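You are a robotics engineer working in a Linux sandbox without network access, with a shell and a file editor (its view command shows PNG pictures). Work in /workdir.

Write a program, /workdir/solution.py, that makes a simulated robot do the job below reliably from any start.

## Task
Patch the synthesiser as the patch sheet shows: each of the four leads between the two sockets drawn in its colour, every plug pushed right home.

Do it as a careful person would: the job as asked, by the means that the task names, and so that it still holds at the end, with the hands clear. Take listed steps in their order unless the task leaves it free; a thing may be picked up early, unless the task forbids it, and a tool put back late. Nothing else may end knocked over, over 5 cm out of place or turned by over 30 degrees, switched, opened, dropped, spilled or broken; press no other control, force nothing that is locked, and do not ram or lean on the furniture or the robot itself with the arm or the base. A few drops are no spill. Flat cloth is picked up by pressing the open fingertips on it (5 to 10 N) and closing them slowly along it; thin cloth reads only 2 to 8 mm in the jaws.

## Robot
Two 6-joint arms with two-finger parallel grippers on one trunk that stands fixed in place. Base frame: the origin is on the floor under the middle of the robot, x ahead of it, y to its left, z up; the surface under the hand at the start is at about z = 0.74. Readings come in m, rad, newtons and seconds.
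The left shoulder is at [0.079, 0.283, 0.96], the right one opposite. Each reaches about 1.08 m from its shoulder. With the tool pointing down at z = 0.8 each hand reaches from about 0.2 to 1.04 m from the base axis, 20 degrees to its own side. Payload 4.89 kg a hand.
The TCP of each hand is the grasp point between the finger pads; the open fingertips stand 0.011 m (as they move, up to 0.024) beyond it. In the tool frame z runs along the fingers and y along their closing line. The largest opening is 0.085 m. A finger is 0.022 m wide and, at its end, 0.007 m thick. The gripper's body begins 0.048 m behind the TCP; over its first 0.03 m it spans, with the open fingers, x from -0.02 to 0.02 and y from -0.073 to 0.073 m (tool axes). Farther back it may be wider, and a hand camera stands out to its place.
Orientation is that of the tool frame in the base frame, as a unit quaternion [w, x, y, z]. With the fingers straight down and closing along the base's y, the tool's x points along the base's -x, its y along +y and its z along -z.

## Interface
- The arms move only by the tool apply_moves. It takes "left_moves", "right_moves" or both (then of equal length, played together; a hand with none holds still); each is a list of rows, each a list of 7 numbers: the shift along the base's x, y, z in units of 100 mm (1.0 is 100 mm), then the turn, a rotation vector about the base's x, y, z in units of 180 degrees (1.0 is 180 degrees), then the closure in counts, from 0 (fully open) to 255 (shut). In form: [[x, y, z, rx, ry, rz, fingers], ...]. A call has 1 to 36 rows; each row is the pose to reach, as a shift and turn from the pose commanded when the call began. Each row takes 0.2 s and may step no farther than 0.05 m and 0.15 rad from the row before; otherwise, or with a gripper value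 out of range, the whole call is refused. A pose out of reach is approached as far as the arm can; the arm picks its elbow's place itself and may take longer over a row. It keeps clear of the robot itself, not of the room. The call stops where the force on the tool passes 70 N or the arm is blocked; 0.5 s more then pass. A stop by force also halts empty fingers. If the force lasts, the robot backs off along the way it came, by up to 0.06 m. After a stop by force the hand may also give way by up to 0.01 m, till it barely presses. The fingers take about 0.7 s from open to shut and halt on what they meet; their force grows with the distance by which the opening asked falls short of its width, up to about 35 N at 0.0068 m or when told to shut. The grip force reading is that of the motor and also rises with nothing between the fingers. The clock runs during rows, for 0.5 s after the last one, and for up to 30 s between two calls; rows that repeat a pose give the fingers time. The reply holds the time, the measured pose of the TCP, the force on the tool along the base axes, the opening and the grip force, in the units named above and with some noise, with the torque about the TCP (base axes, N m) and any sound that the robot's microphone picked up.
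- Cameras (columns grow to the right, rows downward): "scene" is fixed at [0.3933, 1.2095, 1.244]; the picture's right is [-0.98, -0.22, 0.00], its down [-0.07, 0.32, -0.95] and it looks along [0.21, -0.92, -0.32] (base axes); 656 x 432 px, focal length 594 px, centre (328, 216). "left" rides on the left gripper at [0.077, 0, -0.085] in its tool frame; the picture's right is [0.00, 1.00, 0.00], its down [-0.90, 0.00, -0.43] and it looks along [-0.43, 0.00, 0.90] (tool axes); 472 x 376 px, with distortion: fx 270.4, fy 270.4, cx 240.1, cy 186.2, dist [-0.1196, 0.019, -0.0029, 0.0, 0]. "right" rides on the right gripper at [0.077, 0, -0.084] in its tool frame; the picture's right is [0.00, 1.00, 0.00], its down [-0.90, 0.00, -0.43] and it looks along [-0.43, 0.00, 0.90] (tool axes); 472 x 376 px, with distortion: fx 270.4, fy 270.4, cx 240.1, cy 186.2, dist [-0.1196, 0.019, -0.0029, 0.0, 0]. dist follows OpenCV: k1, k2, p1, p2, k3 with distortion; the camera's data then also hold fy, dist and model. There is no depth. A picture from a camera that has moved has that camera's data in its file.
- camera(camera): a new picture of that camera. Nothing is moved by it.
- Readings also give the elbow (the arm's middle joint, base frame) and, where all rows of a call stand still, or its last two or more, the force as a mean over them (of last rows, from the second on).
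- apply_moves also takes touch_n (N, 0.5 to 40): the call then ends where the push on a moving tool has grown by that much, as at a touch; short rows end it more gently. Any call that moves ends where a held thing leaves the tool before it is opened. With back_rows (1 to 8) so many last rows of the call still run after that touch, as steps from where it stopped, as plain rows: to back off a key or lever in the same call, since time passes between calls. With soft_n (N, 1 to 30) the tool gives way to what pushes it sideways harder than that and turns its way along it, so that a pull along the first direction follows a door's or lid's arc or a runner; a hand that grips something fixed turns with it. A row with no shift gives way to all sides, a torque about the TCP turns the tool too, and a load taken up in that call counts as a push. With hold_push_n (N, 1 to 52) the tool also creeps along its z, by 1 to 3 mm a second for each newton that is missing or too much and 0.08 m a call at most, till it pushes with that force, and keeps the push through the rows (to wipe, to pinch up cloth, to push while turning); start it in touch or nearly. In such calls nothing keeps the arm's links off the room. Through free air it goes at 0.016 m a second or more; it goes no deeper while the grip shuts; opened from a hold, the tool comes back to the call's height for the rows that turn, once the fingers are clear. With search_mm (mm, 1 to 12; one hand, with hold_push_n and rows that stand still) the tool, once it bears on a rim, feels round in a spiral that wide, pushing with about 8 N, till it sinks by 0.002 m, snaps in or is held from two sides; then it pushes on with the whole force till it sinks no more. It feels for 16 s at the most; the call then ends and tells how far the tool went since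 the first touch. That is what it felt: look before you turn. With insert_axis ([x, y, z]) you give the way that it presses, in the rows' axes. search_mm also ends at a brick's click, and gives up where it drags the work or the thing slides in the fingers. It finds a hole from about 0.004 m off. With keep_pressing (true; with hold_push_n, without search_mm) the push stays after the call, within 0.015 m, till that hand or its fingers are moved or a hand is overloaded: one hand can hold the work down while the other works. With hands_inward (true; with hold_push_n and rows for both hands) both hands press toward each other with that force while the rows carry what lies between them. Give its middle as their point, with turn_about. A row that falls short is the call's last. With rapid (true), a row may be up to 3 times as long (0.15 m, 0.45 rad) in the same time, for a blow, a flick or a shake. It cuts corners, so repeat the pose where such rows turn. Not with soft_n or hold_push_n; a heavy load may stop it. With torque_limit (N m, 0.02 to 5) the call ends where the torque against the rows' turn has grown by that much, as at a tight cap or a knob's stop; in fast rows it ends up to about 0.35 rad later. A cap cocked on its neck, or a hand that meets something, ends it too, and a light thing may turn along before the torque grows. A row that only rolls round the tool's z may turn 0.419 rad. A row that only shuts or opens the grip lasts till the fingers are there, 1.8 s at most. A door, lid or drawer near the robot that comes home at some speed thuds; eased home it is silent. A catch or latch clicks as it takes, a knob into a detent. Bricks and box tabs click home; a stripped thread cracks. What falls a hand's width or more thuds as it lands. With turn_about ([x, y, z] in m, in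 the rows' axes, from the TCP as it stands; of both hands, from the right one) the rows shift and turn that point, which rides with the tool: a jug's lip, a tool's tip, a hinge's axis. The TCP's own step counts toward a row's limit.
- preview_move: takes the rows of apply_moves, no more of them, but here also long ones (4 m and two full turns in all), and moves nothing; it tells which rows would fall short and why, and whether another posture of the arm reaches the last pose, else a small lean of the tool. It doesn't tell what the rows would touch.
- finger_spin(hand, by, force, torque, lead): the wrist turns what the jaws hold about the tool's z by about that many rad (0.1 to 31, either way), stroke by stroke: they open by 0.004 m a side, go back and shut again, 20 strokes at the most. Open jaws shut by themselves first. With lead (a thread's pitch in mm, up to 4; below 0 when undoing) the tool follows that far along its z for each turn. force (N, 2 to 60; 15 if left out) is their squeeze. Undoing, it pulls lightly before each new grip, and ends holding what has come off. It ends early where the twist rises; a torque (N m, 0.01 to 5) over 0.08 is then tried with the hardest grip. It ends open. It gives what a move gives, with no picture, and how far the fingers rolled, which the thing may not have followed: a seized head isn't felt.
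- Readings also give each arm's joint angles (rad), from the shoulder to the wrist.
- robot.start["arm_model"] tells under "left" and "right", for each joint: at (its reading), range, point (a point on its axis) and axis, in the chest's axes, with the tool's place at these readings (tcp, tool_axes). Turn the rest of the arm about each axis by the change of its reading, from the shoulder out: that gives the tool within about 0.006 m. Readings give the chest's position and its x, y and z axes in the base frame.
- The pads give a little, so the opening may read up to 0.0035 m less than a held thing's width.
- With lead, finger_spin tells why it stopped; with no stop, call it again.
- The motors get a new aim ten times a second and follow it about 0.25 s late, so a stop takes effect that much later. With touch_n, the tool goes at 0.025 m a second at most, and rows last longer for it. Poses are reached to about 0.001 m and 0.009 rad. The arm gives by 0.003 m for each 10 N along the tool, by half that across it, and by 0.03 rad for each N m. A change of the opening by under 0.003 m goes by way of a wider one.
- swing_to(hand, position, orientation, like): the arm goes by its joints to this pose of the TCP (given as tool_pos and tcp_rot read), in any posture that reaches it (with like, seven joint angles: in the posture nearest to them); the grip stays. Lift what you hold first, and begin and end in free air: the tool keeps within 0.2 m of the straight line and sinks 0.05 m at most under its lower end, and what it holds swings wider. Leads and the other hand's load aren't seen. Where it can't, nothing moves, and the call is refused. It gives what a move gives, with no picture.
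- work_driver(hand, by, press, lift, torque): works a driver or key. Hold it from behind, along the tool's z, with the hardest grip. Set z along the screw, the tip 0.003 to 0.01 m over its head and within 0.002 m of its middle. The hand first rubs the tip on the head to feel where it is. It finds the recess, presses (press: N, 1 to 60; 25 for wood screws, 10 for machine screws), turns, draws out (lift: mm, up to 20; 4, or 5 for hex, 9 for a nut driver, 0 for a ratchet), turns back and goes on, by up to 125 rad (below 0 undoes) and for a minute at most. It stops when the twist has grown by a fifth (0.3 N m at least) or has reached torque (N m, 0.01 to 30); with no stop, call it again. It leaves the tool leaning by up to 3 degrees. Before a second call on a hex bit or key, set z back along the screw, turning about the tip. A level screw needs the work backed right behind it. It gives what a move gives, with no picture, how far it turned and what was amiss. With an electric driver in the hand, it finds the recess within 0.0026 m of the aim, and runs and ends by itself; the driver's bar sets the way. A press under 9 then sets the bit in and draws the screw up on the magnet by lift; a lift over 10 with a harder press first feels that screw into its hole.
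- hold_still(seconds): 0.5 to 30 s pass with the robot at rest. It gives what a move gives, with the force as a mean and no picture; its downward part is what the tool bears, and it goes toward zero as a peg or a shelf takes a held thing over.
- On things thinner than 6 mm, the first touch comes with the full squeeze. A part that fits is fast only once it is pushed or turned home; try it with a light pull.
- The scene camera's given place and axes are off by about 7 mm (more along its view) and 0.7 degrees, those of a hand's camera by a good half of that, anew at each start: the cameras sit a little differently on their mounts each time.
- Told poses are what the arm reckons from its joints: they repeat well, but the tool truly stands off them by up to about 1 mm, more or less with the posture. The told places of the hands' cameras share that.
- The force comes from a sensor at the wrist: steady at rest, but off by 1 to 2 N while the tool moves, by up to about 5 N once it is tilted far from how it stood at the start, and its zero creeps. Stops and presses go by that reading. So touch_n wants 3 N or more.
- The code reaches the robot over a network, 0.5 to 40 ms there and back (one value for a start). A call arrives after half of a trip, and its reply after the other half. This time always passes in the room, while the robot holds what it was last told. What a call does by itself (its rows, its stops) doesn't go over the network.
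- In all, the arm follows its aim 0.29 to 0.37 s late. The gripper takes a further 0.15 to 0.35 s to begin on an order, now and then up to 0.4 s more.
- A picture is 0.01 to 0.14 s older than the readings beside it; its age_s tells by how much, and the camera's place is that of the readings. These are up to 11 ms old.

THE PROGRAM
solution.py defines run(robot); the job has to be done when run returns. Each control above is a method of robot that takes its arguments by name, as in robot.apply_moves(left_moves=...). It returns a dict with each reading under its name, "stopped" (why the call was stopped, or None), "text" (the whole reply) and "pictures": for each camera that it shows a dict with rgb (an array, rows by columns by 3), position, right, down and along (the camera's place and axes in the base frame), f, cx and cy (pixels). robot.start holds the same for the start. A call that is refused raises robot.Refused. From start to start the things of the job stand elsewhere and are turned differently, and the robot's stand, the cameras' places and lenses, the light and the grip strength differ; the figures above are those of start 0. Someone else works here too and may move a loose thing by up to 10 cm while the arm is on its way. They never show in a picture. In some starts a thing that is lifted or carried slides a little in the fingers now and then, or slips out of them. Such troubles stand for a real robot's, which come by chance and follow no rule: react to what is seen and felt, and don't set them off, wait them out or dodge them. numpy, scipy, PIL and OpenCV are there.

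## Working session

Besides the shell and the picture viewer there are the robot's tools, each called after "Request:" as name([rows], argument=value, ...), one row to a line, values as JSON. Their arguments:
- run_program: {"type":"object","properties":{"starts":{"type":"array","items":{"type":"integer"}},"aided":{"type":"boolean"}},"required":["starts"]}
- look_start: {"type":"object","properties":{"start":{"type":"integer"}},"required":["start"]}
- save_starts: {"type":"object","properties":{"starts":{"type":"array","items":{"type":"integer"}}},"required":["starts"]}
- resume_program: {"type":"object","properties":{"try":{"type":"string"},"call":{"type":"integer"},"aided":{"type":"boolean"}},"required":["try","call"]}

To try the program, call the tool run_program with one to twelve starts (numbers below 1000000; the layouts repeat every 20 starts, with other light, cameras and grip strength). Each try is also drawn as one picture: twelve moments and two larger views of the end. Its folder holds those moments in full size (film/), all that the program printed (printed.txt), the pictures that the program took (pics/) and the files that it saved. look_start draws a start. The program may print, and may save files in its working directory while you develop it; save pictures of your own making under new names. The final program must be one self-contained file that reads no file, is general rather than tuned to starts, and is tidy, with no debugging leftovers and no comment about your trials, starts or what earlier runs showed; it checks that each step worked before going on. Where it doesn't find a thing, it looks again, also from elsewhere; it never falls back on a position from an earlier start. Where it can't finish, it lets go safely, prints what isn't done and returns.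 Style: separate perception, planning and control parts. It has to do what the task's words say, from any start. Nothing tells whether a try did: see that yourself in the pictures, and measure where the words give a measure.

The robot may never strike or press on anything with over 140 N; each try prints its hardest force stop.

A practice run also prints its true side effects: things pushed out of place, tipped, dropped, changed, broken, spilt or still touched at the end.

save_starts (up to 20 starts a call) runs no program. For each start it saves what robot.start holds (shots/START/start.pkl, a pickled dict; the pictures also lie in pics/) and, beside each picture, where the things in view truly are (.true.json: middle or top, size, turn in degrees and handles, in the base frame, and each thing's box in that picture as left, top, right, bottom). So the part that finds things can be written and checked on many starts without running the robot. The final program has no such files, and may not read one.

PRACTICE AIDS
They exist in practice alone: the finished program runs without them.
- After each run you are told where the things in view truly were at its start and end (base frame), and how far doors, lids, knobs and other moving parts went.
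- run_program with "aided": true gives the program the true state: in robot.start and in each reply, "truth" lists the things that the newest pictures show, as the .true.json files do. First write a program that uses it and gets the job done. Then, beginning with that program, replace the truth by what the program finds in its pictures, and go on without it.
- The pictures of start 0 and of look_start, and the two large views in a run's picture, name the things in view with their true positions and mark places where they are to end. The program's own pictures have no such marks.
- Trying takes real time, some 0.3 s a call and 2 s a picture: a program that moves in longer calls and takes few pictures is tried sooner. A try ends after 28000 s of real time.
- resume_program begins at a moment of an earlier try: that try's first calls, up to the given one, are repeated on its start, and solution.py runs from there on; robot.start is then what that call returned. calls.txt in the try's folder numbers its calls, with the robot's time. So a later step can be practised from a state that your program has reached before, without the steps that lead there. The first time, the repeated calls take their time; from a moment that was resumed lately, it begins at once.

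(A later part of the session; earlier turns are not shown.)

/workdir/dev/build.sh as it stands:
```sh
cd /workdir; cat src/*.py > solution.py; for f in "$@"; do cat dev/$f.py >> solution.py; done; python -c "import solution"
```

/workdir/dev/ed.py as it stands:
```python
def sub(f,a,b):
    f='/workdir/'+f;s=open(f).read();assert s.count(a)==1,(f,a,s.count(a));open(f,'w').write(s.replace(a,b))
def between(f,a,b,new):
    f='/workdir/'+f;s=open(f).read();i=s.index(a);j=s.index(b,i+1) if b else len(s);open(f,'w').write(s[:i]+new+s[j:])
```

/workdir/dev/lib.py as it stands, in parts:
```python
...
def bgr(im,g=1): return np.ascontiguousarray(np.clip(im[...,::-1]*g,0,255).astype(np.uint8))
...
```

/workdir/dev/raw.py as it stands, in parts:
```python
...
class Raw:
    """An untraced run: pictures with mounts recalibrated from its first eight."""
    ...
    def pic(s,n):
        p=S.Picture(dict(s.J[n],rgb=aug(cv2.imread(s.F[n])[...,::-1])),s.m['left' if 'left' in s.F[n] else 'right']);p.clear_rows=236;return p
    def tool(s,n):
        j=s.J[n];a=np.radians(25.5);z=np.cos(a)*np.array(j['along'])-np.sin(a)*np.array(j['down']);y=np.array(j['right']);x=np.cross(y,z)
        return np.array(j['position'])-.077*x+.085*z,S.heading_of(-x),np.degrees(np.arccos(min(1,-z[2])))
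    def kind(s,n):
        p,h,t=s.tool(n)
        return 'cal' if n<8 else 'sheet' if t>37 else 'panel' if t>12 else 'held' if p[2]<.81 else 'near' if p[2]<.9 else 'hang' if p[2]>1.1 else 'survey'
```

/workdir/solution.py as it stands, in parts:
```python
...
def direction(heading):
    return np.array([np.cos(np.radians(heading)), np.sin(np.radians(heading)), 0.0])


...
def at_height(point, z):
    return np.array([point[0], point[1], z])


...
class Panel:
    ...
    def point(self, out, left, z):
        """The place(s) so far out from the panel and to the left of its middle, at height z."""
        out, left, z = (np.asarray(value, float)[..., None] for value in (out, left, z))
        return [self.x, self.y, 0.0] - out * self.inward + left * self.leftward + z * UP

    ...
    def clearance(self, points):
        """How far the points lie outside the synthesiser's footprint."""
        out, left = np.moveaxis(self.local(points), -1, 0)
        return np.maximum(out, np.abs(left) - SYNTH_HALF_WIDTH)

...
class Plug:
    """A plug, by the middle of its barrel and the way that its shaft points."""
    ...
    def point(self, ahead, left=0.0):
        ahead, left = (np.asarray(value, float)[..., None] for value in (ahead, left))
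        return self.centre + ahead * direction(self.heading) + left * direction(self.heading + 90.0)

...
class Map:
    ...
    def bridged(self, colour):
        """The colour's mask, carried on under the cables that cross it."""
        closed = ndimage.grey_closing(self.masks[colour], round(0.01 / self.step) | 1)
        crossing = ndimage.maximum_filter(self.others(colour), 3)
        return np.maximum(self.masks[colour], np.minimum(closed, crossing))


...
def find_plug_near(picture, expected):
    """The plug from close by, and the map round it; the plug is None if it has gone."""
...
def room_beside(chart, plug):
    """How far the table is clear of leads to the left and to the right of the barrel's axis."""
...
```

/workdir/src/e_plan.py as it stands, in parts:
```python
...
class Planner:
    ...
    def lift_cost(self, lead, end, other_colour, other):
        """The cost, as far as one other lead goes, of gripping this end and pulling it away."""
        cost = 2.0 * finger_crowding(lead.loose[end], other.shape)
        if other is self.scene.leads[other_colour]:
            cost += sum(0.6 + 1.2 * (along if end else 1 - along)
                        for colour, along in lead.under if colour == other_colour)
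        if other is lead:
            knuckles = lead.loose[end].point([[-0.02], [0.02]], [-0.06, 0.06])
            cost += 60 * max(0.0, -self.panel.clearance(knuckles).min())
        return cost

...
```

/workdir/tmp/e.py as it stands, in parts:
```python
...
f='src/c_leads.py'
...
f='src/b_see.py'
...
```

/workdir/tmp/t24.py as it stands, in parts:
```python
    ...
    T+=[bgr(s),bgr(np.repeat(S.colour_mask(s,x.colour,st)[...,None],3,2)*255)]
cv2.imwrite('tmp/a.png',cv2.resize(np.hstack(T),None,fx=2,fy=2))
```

```bash
cd /workdir && cat tmp/t13.py; python tmp/t13.py > tmp/o13.txt 2>&1; cut -c1-120 tmp/o13.txt | tail -12
```

```text
import sys;sys.path.insert(0,'/workdir/dev')
from lib import *
rng=np.random.default_rng(0);N=0
for R in runs('009_start41 009_start47 009_start53'):
  for e in R.ev('find_panel_and_seated')[::2]:
    p,g=R.obj(e[1][:2]);d=rng.uniform(.03,.1)*S.direction(rng.uniform(0,360));h=g.shifted(*d[:2]);h=S.Panel(h.x,h.y,h.heading+rng.uniform(-10,10))
    b=S.find_moved_panel(p,h);N+=1
    if not b:
        print(R.name,e[1][0][1],d.round(2),round(h.heading-g.heading),sorted(e[2][1]),end=' ')
        for out in (0,.05,-.05,.1,-.1):
            n=g.local(p.to_level(S.find_nuts(p,h.shifted(out,0),.4,.06),S.SOCKET_Z));n=n[np.abs(n[:,0])<.003];print(''.join(map(str,sorted(S.nearest_socket(x) for x in n[:,1]))),end=',')
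        print()
print(N)
009_start41 9 [-0.01  0.07  0.  ] -9 [] 34567,01,89,,,
009_start47 9 [-0.05  0.05  0.  ] 10 [] ,01234,,789,,
24
```

Request:
run_program(starts=[515,90847,615914,64,71,27,9,2016])

```text
start 515: the program ran to its end; ended at 786 s after 371 calls; force stops 0; side effects: none; picture: runs/015_start515/film.png
truly, at the start (base frame, m): blue patch lead middle [0.49, 0.222, 0.743]; blue jack plug middle [0.595, 0.248, 0.747], turned 89.0 degrees; blue jack plug middle [0.594, 0.194, 0.747], turned 89.0 degrees; yellow patch lead middle [0.495, 0.048, 0.743]; yellow jack plug middle [0.593, 0.089, 0.747], turned 100.0 degrees; yellow jack plug middle [0.602, 0.037, 0.747], turned 97.0 degrees; green patch lead middle [0.488, -0.024, 0.745]; green jack plug middle [0.593, -0.018, 0.747], turned 81.0 degrees; green jack plug middle [0.588, -0.065, 0.747], turned 80.0 degrees; red patch lead middle [0.46, -0.129, 0.743]; red jack plug middle [0.565, -0.11, 0.747], turned 86.0 degrees; red jack plug middle [0.562, -0.163, 0.747], turned 86.0 degrees; synthesiser gain knob middle [0.772, -0.111, 0.822], turned to 135.0 degrees (shut 0.0, open 270.0); synthesiser decay knob middle [0.771, -0.054, 0.822], turned to 135.0 degrees (shut 0.0, open 270.0); synthesiser rate knob middle [0.764, 0.212, 0.822], turned to 135.0 degrees (shut 0.0, open 270.0); synthesiser tune knob middle [0.766, 0.155, 0.822], turned to 135.0 degrees (shut 0.0, open 270.0)
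truly, at the end (base frame, m): blue patch lead middle [0.596, -0.06, 0.758]; blue jack plug middle [0.697, -0.018, 0.774], turned 91.0 degrees; blue jack plug middle [0.699, -0.094, 0.774], turned 91.0 degrees; yellow patch lead middle [0.603, 0.112, 0.756]; yellow jack plug middle [0.692, 0.21, 0.774], turned 92.0 degrees; yellow jack plug middle [0.696, 0.02, 0.774], turned 91.0 degrees; green patch lead middle [0.597, -0.096, 0.757]; green jack plug middle [0.698, -0.056, 0.774], turned 91.0 degrees; green jack plug middle [0.7, -0.132, 0.774], turned 91.0 degrees; red patch lead middle [0.593, 0.096, 0.757]; red jack plug middle [0.694, 0.134, 0.774], turned 92.0 degrees; red jack plug middle [0.695, 0.058, 0.774], turned 91.0 degrees
truly, parts that move: synthesiser gain knob turns from 0 (shut) to 270 (open) degrees: 135 at the start, 135 to 135 on the way, 135 at the end; synthesiser decay knob turns from 0 (shut) to 270 (open) degrees: 135 at the start, 135 to 135 on the way, 135 at the end; synthesiser rate knob turns from 0 (shut) to 270 (open) degrees: 135 at the start, 135 to 135 on the way, 135 at the end; synthesiser tune knob turns from 0 (shut) to 270 (open) degrees: 135 at the start, 135 to 135 on the way, 135 at the end; synthesiser shape knob turns from 0 (shut) to 270 (open) degrees: 135 at the start, 135 to 135 on the way, 135 at the end; synthesiser cutoff knob turns from 0 (shut) to 270 (open) degrees: 135 at the start, 135 to 135 on the way, 135 at the end; synthesiser peak knob turns from 0 (shut) to 270 (open) degrees: 135 at the start, 135 to 135 on the way, 135 at the end
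All four leads are patched and pushed home.

start 90847: the program ran to its end; ended at 815 s after 391 calls; force stops 0; side effects: none; picture: runs/015_start90847/film.png
truly, at the start (base frame, m): blue patch lead middle [0.657, 0.382, 0.743]; blue jack plug middle [0.763, 0.402, 0.747], turned 87.0 degrees; blue jack plug middle [0.759, 0.348, 0.747], turned 87.0 degrees; yellow patch lead middle [0.554, 0.186, 0.743]; yellow jack plug middle [0.655, 0.223, 0.747], turned 96.0 degrees; yellow jack plug middle [0.66, 0.169, 0.747], turned 96.0 degrees; green patch lead middle [0.59, 0.105, 0.743]; green jack plug middle [0.697, 0.119, 0.747], turned 83.0 degrees; green jack plug middle [0.69, 0.066, 0.747], turned 83.0 degrees; red patch lead middle [0.568, -0.058, 0.743]; red jack plug middle [0.674, -0.039, 0.747], turned 85.0 degrees; red jack plug middle [0.67, -0.093, 0.747], turned 86.0 degrees; synthesiser rate knob middle [0.817, 0.275, 0.822], turned to 135.0 degrees (shut 0.0, open 270.0); synthesiser tune knob middle [0.819, 0.218, 0.822], turned to 135.0 degrees (shut 0.0, open 270.0); synthesiser gain knob middle [0.828, -0.048, 0.822], turned to 135.0 degrees (shut 0.0, open 270.0); synthesiser shape knob middle [0.821, 0.161, 0.822], turned to 135.0 degrees (shut 0.0, open 270.0)
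truly, at the end (base frame, m): blue patch lead middle [0.652, 0.003, 0.758]; blue jack plug middle [0.752, 0.045, 0.774], turned 92.0 degrees; blue jack plug middle [0.755, -0.031, 0.774], turned 92.0 degrees; yellow patch lead middle [0.657, 0.174, 0.757]; yellow jack plug middle [0.745, 0.272, 0.774], turned 92.0 degrees; yellow jack plug middle [0.751, 0.083, 0.774], turned 92.0 degrees; green patch lead middle [0.652, -0.035, 0.758]; green jack plug middle [0.753, 0.007, 0.774], turned 92.0 degrees; green jack plug middle [0.756, -0.069, 0.774], turned 92.0 degrees; red patch lead middle [0.647, 0.16, 0.757]; red jack plug middle [0.747, 0.197, 0.774], turned 92.0 degrees; red jack plug middle [0.75, 0.121, 0.774], turned 92.0 degrees
truly, parts that move: synthesiser rate knob turns from 0 (shut) to 270 (open) degrees: 135 at the start, 135 to 135 on the way, 135 at the end; synthesiser tune knob turns from 0 (shut) to 270 (open) degrees: 135 at the start, 135 to 135 on the way, 135 at the end; synthesiser gain knob turns from 0 (shut) to 270 (open) degrees: 135 at the start, 135 to 135 on the way, 135 at the end; synthesiser shape knob turns from 0 (shut) to 270 (open) degrees: 135 at the start, 135 to 135 on the way, 135 at the end; synthesiser cutoff knob turns from 0 (shut) to 270 (open) degrees: 135 at the start, 135 to 135 on the way, 135 at the end; synthesiser decay knob turns from 0 (shut) to 270 (open) degrees: 135 at the start, 135 to 135 on the way, 135 at the end; synthesiser peak knob turns from 0 (shut) to 270 (open) degrees: 135 at the start, 135 to 135 on the way, 135 at the end
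All four leads are patched and pushed home.

start 615914: the program ran to its end; ended at 724 s after 347 calls; force stops 0; side effects: none; picture: runs/015_start615914/film.png
truly, at the start (base frame, m): blue patch lead middle [0.575, 0.316, 0.743]; blue jack plug middle [0.678, 0.286, 0.747], turned 59.0 degrees; blue jack plug middle [0.65, 0.239, 0.747], turned 59.0 degrees; yellow patch lead middle [0.58, 0.164, 0.743]; yellow jack plug middle [0.686, 0.185, 0.747], turned 87.0 degrees; yellow jack plug middle [0.683, 0.131, 0.747], turned 87.0 degrees; green patch lead middle [0.574, 0.074, 0.743]; green jack plug middle [0.68, 0.057, 0.747], turned 67.0 degrees; green jack plug middle [0.658, 0.008, 0.747], turned 67.0 degrees; red patch lead middle [0.549, -0.107, 0.743]; red jack plug middle [0.645, -0.059, 0.747], turned 102.0 degrees; red jack plug middle [0.657, -0.111, 0.747], turned 102.0 degrees; synthesiser gain knob middle [0.816, -0.064, 0.822], turned to 135.0 degrees (shut 0.0, open 270.0); synthesiser rate knob middle [0.833, 0.258, 0.822], turned to 135.0 degrees (shut 0.0, open 270.0); synthesiser tune knob middle [0.83, 0.202, 0.822], turned to 135.0 degrees (shut 0.0, open 270.0); synthesiser decay knob middle [0.819, -0.007, 0.822], turned to 135.0 degrees (shut 0.0, open 270.0)
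truly, at the end (base frame, m): blue patch lead middle [0.645, 0.0, 0.758]; blue jack plug middle [0.749, 0.035, 0.774], turned 87.0 degrees; blue jack plug middle [0.745, -0.041, 0.774], turned 87.0 degrees; yellow patch lead middle [0.664, 0.171, 0.758]; yellow jack plug middle [0.76, 0.262, 0.774], turned 87.0 degrees; yellow jack plug middle [0.751, 0.073, 0.774], turned 87.0 degrees; green patch lead middle [0.643, -0.036, 0.758]; green jack plug middle [0.747, -0.003, 0.774], turned 87.0 degrees; green jack plug middle [0.743, -0.079, 0.774], turned 87.0 degrees; red patch lead middle [0.653, 0.155, 0.758]; red jack plug middle [0.757, 0.186, 0.774], turned 87.0 degrees; red jack plug middle [0.753, 0.11, 0.774], turned 87.0 degrees
truly, parts that move: synthesiser gain knob turns from 0 (shut) to 270 (open) degrees: 135 at the start, 135 to 135 on the way, 135 at the end; synthesiser rate knob turns from 0 (shut) to 270 (open) degrees: 135 at the start, 135 to 135 on the way, 135 at the end; synthesiser tune knob turns from 0 (shut) to 270 (open) degrees: 135 at the start, 135 to 135 on the way, 135 at the end; synthesiser decay knob turns from 0 (shut) to 270 (open) degrees: 135 at the start, 135 to 135 on the way, 135 at the end; synthesiser shape knob turns from 0 (shut) to 270 (open) degrees: 135 at the start, 135 to 135 on the way, 135 at the end; synthesiser cutoff knob turns from 0 (shut) to 270 (open) degrees: 135 at the start, 135 to 135 on the way, 135 at the end; synthesiser peak knob turns from 0 (shut) to 270 (open) degrees: 135 at the start, 135 to 135 on the way, 135 at the end
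All four leads are patched and pushed home.

start 64: the program ran to its end; ended at 759 s after 352 calls; force stops 0; side effects: none; picture: runs/015_start64/film.png
truly, at the start (base frame, m): blue patch lead middle [0.557, 0.295, 0.743]; blue jack plug middle [0.663, 0.28, 0.747], turned 68.0 degrees; blue jack plug middle [0.643, 0.23, 0.747], turned 68.0 degrees; yellow patch lead middle [0.573, 0.124, 0.743]; yellow jack plug middle [0.676, 0.153, 0.747], turned 92.0 degrees; yellow jack plug middle [0.677, 0.099, 0.747], turned 92.0 degrees; green patch lead middle [0.543, -0.019, 0.743]; green jack plug middle [0.635, 0.035, 0.747], turned 106.0 degrees; green jack plug middle [0.65, -0.016, 0.747], turned 106.0 degrees; red patch lead middle [0.521, -0.117, 0.743]; red jack plug middle [0.621, -0.078, 0.747], turned 97.0 degrees; red jack plug middle [0.627, -0.132, 0.747], turned 97.0 degrees; synthesiser gain knob middle [0.826, -0.095, 0.822], turned to 135.0 degrees (shut 0.0, open 270.0); synthesiser decay knob middle [0.825, -0.038, 0.822], turned to 135.0 degrees (shut 0.0, open 270.0); synthesiser rate knob middle [0.817, 0.228, 0.822], turned to 135.0 degrees (shut 0.0, open 270.0); synthesiser tune knob middle [0.819, 0.171, 0.822], turned to 135.0 degrees (shut 0.0, open 270.0)
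truly, at the end (base frame, m): blue patch lead middle [0.65, -0.044, 0.758]; blue jack plug middle [0.751, -0.002, 0.774], turned 92.0 degrees; blue jack plug middle [0.753, -0.078, 0.774], turned 92.0 degrees; yellow patch lead middle [0.655, 0.129, 0.762]; yellow jack plug middle [0.745, 0.226, 0.774], turned 92.0 degrees; yellow jack plug middle [0.75, 0.036, 0.774], turned 91.0 degrees; green patch lead middle [0.651, -0.08, 0.757]; green jack plug middle [0.752, -0.04, 0.774], turned 92.0 degrees; green jack plug middle [0.754, -0.116, 0.774], turned 92.0 degrees; red patch lead middle [0.646, 0.11, 0.757]; red jack plug middle [0.747, 0.15, 0.774], turned 92.0 degrees; red jack plug middle [0.749, 0.074, 0.774], turned 92.0 degrees
truly, parts that move: synthesiser gain knob turns from 0 (shut) to 270 (open) degrees: 135 at the start, 135 to 135 on the way, 135 at the end; synthesiser decay knob turns from 0 (shut) to 270 (open) degrees: 135 at the start, 135 to 135 on the way, 135 at the end; synthesiser rate knob turns from 0 (shut) to 270 (open) degrees: 135 at the start, 135 to 135 on the way, 135 at the end; synthesiser tune knob turns from 0 (shut) to 270 (open) degrees: 135 at the start, 135 to 135 on the way, 135 at the end; synthesiser shape knob turns from 0 (shut) to 270 (open) degrees: 135 at the start, 135 to 135 on the way, 135 at the end; synthesiser cutoff knob turns from 0 (shut) to 270 (open) degrees: 135 at the start, 135 to 135 on the way, 135 at the end; synthesiser peak knob turns from 0 (shut) to 270 (open) degrees: 135 at the start, 135 to 135 on the way, 135 at the end
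All four leads are patched and pushed home.

start 71: the program ran to its end; ended at 734 s after 350 calls; force stops 0; side effects: none; picture: runs/015_start71/film.png
truly, at the start (base frame, m): blue patch lead middle [0.562, 0.166, 0.743]; blue jack plug middle [0.669, 0.154, 0.747], turned 69.0 degrees; blue jack plug middle [0.649, 0.104, 0.747], turned 69.0 degrees; yellow patch lead middle [0.555, -0.048, 0.743]; yellow jack plug middle [0.655, -0.011, 0.747], turned 96.0 degrees; yellow jack plug middle [0.661, -0.064, 0.747], turned 96.0 degrees; green patch lead middle [0.548, -0.158, 0.743]; green jack plug middle [0.649, -0.122, 0.747], turned 95.0 degrees; green jack plug middle [0.654, -0.176, 0.747], turned 95.0 degrees; red patch lead middle [0.55, -0.316, 0.743]; red jack plug middle [0.637, -0.252, 0.747], turned 111.0 degrees; red jack plug middle [0.657, -0.303, 0.747], turned 111.0 degrees; synthesiser rate knob middle [0.815, 0.095, 0.822], turned to 135.0 degrees (shut 0.0, open 270.0); synthesiser tune knob middle [0.817, 0.038, 0.822], turned to 135.0 degrees (shut 0.0, open 270.0); synthesiser shape knob middle [0.819, -0.019, 0.822], turned to 135.0 degrees (shut 0.0, open 270.0); synthesiser gain knob middle [0.826, -0.228, 0.822], turned to 135.0 degrees (shut 0.0, open 270.0)
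truly, at the end (base frame, m): blue patch lead middle [0.65, -0.174, 0.758]; blue jack plug middle [0.75, -0.136, 0.774], turned 92.0 degrees; blue jack plug middle [0.753, -0.212, 0.774], turned 92.0 degrees; yellow patch lead middle [0.655, -0.007, 0.758]; yellow jack plug middle [0.743, 0.092, 0.774], turned 92.0 degrees; yellow jack plug middle [0.749, -0.098, 0.774], turned 91.0 degrees; green patch lead middle [0.651, -0.213, 0.757]; green jack plug middle [0.751, -0.174, 0.774], turned 92.0 degrees; green jack plug middle [0.754, -0.25, 0.774], turned 92.0 degrees; red patch lead middle [0.644, -0.027, 0.758]; red jack plug middle [0.745, 0.016, 0.774], turned 92.0 degrees; red jack plug middle [0.748, -0.06, 0.774], turned 92.0 degrees
truly, parts that move: synthesiser rate knob turns from 0 (shut) to 270 (open) degrees: 135 at the start, 135 to 135 on the way, 135 at the end; synthesiser tune knob turns from 0 (shut) to 270 (open) degrees: 135 at the start, 135 to 135 on the way, 135 at the end; synthesiser shape knob turns from 0 (shut) to 270 (open) degrees: 135 at the start, 135 to 135 on the way, 135 at the end; synthesiser gain knob turns from 0 (shut) to 270 (open) degrees: 135 at the start, 135 to 135 on the way, 135 at the end; synthesiser cutoff knob turns from 0 (shut) to 270 (open) degrees: 135 at the start, 135 to 135 on the way, 135 at the end; synthesiser peak knob turns from 0 (shut) to 270 (open) degrees: 135 at the start, 135 to 135 on the way, 135 at the end; synthesiser decay knob turns from 0 (shut) to 270 (open) degrees: 135 at the start, 135 to 135 on the way, 135 at the end
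All four leads are patched and pushed home.

start 27: the program ran to its end; ended at 710 s after 353 calls; force stops 0; side effects: none; picture: runs/015_start27/film.png
truly, at the start (base frame, m): blue patch lead middle [0.658, 0.382, 0.743]; blue jack plug middle [0.763, 0.402, 0.747], turned 87.0 degrees; blue jack plug middle [0.76, 0.348, 0.747], turned 87.0 degrees; yellow patch lead middle [0.554, 0.186, 0.743]; yellow jack plug middle [0.655, 0.223, 0.747], turned 96.0 degrees; yellow jack plug middle [0.66, 0.169, 0.747], turned 96.0 degrees; green patch lead middle [0.59, 0.105, 0.743]; green jack plug middle [0.697, 0.119, 0.747], turned 83.0 degrees; green jack plug middle [0.69, 0.065, 0.747], turned 83.0 degrees; red patch lead middle [0.568, -0.058, 0.743]; red jack plug middle [0.674, -0.039, 0.747], turned 85.0 degrees; red jack plug middle [0.67, -0.093, 0.747], turned 85.0 degrees; synthesiser gain knob middle [0.828, -0.048, 0.822], turned to 135.0 degrees (shut 0.0, open 270.0); synthesiser decay knob middle [0.826, 0.009, 0.822], turned to 135.0 degrees (shut 0.0, open 270.0); synthesiser peak knob middle [0.824, 0.058, 0.822], turned to 135.0 degrees (shut 0.0, open 270.0); synthesiser rate knob middle [0.818, 0.275, 0.822], turned to 135.0 degrees (shut 0.0, open 270.0)
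truly, at the end (base frame, m): blue patch lead middle [0.652, 0.002, 0.758]; blue jack plug middle [0.752, 0.044, 0.774], turned 92.0 degrees; blue jack plug middle [0.755, -0.032, 0.774], turned 92.0 degrees; yellow patch lead middle [0.657, 0.175, 0.757]; yellow jack plug middle [0.745, 0.272, 0.774], turned 92.0 degrees; yellow jack plug middle [0.751, 0.082, 0.774], turned 92.0 degrees; green patch lead middle [0.653, -0.034, 0.757]; green jack plug middle [0.753, 0.006, 0.774], turned 92.0 degrees; green jack plug middle [0.756, -0.07, 0.774], turned 92.0 degrees; red patch lead middle [0.647, 0.154, 0.758]; red jack plug middle [0.747, 0.196, 0.774], turned 92.0 degrees; red jack plug middle [0.75, 0.12, 0.774], turned 92.0 degrees
truly, parts that move: synthesiser gain knob turns from 0 (shut) to 270 (open) degrees: 135 at the start, 135 to 135 on the way, 135 at the end; synthesiser decay knob turns from 0 (shut) to 270 (open) degrees: 135 at the start, 135 to 135 on the way, 135 at the end; synthesiser peak knob turns from 0 (shut) to 270 (open) degrees: 135 at the start, 135 to 135 on the way, 135 at the end; synthesiser rate knob turns from 0 (shut) to 270 (open) degrees: 135 at the start, 135 to 135 on the way, 135 at the end; synthesiser tune knob turns from 0 (shut) to 270 (open) degrees: 135 at the start, 135 to 135 on the way, 135 at the end; synthesiser shape knob turns from 0 (shut) to 270 (open) degrees: 135 at the start, 135 to 135 on the way, 135 at the end; synthesiser cutoff knob turns from 0 (shut) to 270 (open) degrees: 135 at the start, 135 to 135 on the way, 135 at the end
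Trying again: the fingers could not get down beside the blue plug.
All four leads are patched and pushed home.

start 9: the program ran to its end; ended at 733 s after 352 calls; force stops 0; side effects: none; picture: runs/015_start9/film.png
truly, at the start (base frame, m): blue patch lead middle [0.518, 0.146, 0.743]; blue jack plug middle [0.609, 0.203, 0.747], turned 108.0 degrees; blue jack plug middle [0.625, 0.151, 0.747], turned 108.0 degrees; yellow patch lead middle [0.507, -0.021, 0.743]; yellow jack plug middle [0.601, 0.029, 0.747], turned 104.0 degrees; yellow jack plug middle [0.614, -0.023, 0.747], turned 104.0 degrees; green patch lead middle [0.51, -0.105, 0.743]; green jack plug middle [0.611, -0.068, 0.747], turned 97.0 degrees; green jack plug middle [0.612, -0.104, 0.747], turned 106.0 degrees; red patch lead middle [0.514, -0.197, 0.743]; red jack plug middle [0.618, -0.174, 0.747], turned 90.0 degrees; red jack plug middle [0.619, -0.216, 0.747], turned 92.0 degrees; synthesiser gain knob middle [0.777, -0.144, 0.822], turned to 135.0 degrees (shut 0.0, open 270.0); synthesiser decay knob middle [0.777, -0.087, 0.822], turned to 135.0 degrees (shut 0.0, open 270.0); synthesiser rate knob middle [0.776, 0.179, 0.822], turned to 135.0 degrees (shut 0.0, open 270.0); synthesiser peak knob middle [0.776, -0.038, 0.822], turned to 135.0 degrees (shut 0.0, open 270.0)
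truly, at the end (base frame, m): blue patch lead middle [0.602, -0.085, 0.758]; blue jack plug middle [0.704, -0.049, 0.774], turned 90.0 degrees; blue jack plug middle [0.704, -0.125, 0.774], turned 90.0 degrees; yellow patch lead middle [0.612, 0.082, 0.758]; yellow jack plug middle [0.703, 0.179, 0.774], turned 90.0 degrees; yellow jack plug middle [0.704, -0.011, 0.774], turned 90.0 degrees; green patch lead middle [0.602, -0.126, 0.757]; green jack plug middle [0.704, -0.087, 0.774], turned 90.0 degrees; green jack plug middle [0.704, -0.163, 0.774], turned 90.0 degrees; red patch lead middle [0.602, 0.065, 0.758]; red jack plug middle [0.704, 0.103, 0.774], turned 90.0 degrees; red jack plug middle [0.704, 0.027, 0.774], turned 90.0 degrees
truly, parts that move: synthesiser gain knob turns from 0 (shut) to 270 (open) degrees: 135 at the start, 135 to 135 on the way, 135 at the end; synthesiser decay knob turns from 0 (shut) to 270 (open) degrees: 135 at the start, 135 to 135 on the way, 135 at the end; synthesiser rate knob turns from 0 (shut) to 270 (open) degrees: 135 at the start, 135 to 135 on the way, 135 at the end; synthesiser peak knob turns from 0 (shut) to 270 (open) degrees: 135 at the start, 135 to 135 on the way, 135 at the end; synthesiser tune knob turns from 0 (shut) to 270 (open) degrees: 135 at the start, 135 to 135 on the way, 135 at the end; synthesiser shape knob turns from 0 (shut) to 270 (open) degrees: 135 at the start, 135 to 135 on the way, 135 at the end; synthesiser cutoff knob turns from 0 (shut) to 270 (open) degrees: 135 at the start, 135 to 135 on the way, 135 at the end
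All four leads are patched and pushed home.

start 2016: the program ran to its end; ended at 679 s after 333 calls; force stops 0; side effects: none; picture: runs/015_start2016/film.png
truly, at the start (base frame, m): blue patch lead middle [0.491, 0.256, 0.743]; blue jack plug middle [0.593, 0.224, 0.747], turned 58.0 degrees; blue jack plug middle [0.565, 0.178, 0.747], turned 58.0 degrees; yellow patch lead middle [0.557, 0.034, 0.743]; yellow jack plug middle [0.651, 0.085, 0.747], turned 104.0 degrees; yellow jack plug middle [0.664, 0.033, 0.747], turned 104.0 degrees; green patch lead middle [0.493, -0.051, 0.743]; green jack plug middle [0.608, -0.033, 0.747], turned 85.0 degrees; green jack plug middle [0.583, -0.097, 0.747], turned 85.0 degrees; red patch lead middle [0.53, -0.131, 0.745]; red jack plug middle [0.635, -0.151, 0.747], turned 65.0 degrees; red jack plug middle [0.614, -0.199, 0.747], turned 65.0 degrees; synthesiser rate knob middle [0.784, 0.191, 0.822], turned to 135.0 degrees (shut 0.0, open 270.0); synthesiser tune knob middle [0.784, 0.134, 0.822], turned to 135.0 degrees (shut 0.0, open 270.0); synthesiser shape knob middle [0.784, 0.077, 0.822], turned to 135.0 degrees (shut 0.0, open 270.0); synthesiser gain knob middle [0.786, -0.132, 0.822], turned to 135.0 degrees (shut 0.0, open 270.0)
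truly, at the end (base frame, m): blue patch lead middle [0.611, -0.078, 0.758]; blue jack plug middle [0.713, -0.037, 0.774], turned 91.0 degrees; blue jack plug middle [0.713, -0.113, 0.774], turned 91.0 degrees; yellow patch lead middle [0.621, 0.094, 0.756]; yellow jack plug middle [0.711, 0.191, 0.774], turned 91.0 degrees; yellow jack plug middle [0.712, 0.001, 0.774], turned 90.0 degrees; green patch lead middle [0.611, -0.112, 0.758]; green jack plug middle [0.713, -0.075, 0.774], turned 90.0 degrees; green jack plug middle [0.714, -0.151, 0.774], turned 90.0 degrees; red patch lead middle [0.61, 0.076, 0.757]; red jack plug middle [0.712, 0.115, 0.774], turned 90.0 degrees; red jack plug middle [0.712, 0.039, 0.774], turned 90.0 degrees
truly, parts that move: synthesiser rate knob turns from 0 (shut) to 270 (open) degrees: 135 at the start, 135 to 135 on the way, 135 at the end; synthesiser tune knob turns from 0 (shut) to 270 (open) degrees: 135 at the start, 135 to 135 on the way, 135 at the end; synthesiser shape knob turns from 0 (shut) to 270 (open) degrees: 135 at the start, 135 to 135 on the way, 135 at the end; synthesiser gain knob turns from 0 (shut) to 270 (open) degrees: 135 at the start, 135 to 135 on the way, 135 at the end; synthesiser cutoff knob turns from 0 (shut) to 270 (open) degrees: 135 at the start, 135 to 135 on the way, 135 at the end; synthesiser peak knob turns from 0 (shut) to 270 (open) degrees: 135 at the start, 135 to 135 on the way, 135 at the end; synthesiser decay knob turns from 0 (shut) to 270 (open) degrees: 135 at the start, 135 to 135 on the way, 135 at the end
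All four leads are patched and pushed home.
```

```bash
cd /workdir && cp solution.py dev/final_v2.py && cat > tmp/t25.py <<'E'
import sys;sys.path.insert(0,'/workdir/dev')
from raw import *
top=[];bot=[]
for r in sys.argv[1:]:
  R=Raw(r)
  for n in range(len(R.F)):
    if R.kind(n)!='near':continue
    p,h,_=R.tool(n);c=S.at_height(p-.05*S.direction(h),.747)
    if c[1]<.33 or c[0]<.7:continue
    P=R.pic(n);f,ch=S.find_plug_near(P,S.Plug('blue',c,h))
    print(r,n,c.round(4),round(h),f and (f.point(.01).round(4),round(f.heading,1),S.room_beside(ch,f)))
    z=lambda im:cv2.resize(im,(240,240));top.append(z(bgr(ch.rgb)));bot.append(z(bgr(np.repeat(ch.bridged('blue')[...,None],3,2)*255)))
cv2.imwrite('tmp/a.png',np.vstack([np.hstack(top),np.hstack(bot)]))
E
python tmp/t25.py 015_start27 015_start90847
```

```text
015_start27 51 [0.749  0.3503 0.747 ] 0 (array([0.7594, 0.3486, 0.747 ]), np.float64(-3.3), array([0.03, 0.03]))
015_start27 55 [0.7501 0.4013 0.747 ] 0 (array([0.7629, 0.4018, 0.747 ]), np.float64(-3.4), array([0.03, 0.03]))
015_start90847 73 [0.7533 0.4022 0.747 ] 0 (array([0.7634, 0.4011, 0.747 ]), np.float64(-3.4), array([0.03, 0.03]))
```

View /workdir/tmp/a.png

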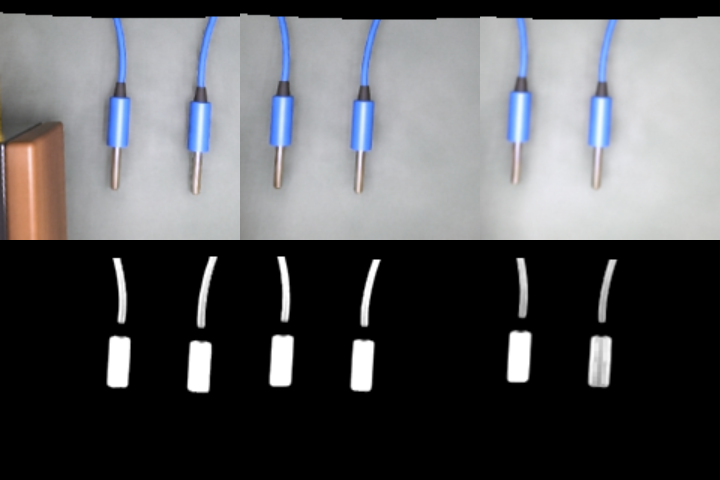

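```bash
cd /workdir && python - <<'E'
import sys;sys.path.insert(0,'/workdir/dev')
from ed import *
sub('src/e_plan.py','cost += 60 * max(0.0, -self.panel.clearance(knuckles).min())','cost += 160 * max(0.0, -self.panel.clearance(knuckles).min())')
import random
r=random.SystemRandom();print([r.randrange(200,49999)*20+l for l in range(20)])
E
sh dev/build.sh && cp solution.py dev/final_v3.py && md5sum solution.py && awk 'length>100' solution.py | wc -l && grep -n -i -E 'truth|open\(|pickle|start[0-9 ]|trial|debug|print\(' solution.py
```

```text
[664340, 813581, 848062, 486823, 516784, 650145, 932626, 293687, 263888, 275509, 268290, 881431, 561372, 664673, 260254, 190995, 918716, 194397, 889738, 339259]
df9a8086fdccceb231e30df9cae3dc23  solution.py
0
542:        trial = moved(change)
543:        pixels = picture.project(trial.point(body[:, 0], body[:, 1]) + body[:, 2:] * UP)
1486:            print(f"Trying again: {setback}.")
1523:        print(f"Giving up: {trouble}.")
1528:        print(f"Not done: {'; '.join(worker.undone)}.")
1530:        print("All four leads are patched and pushed home.")
```

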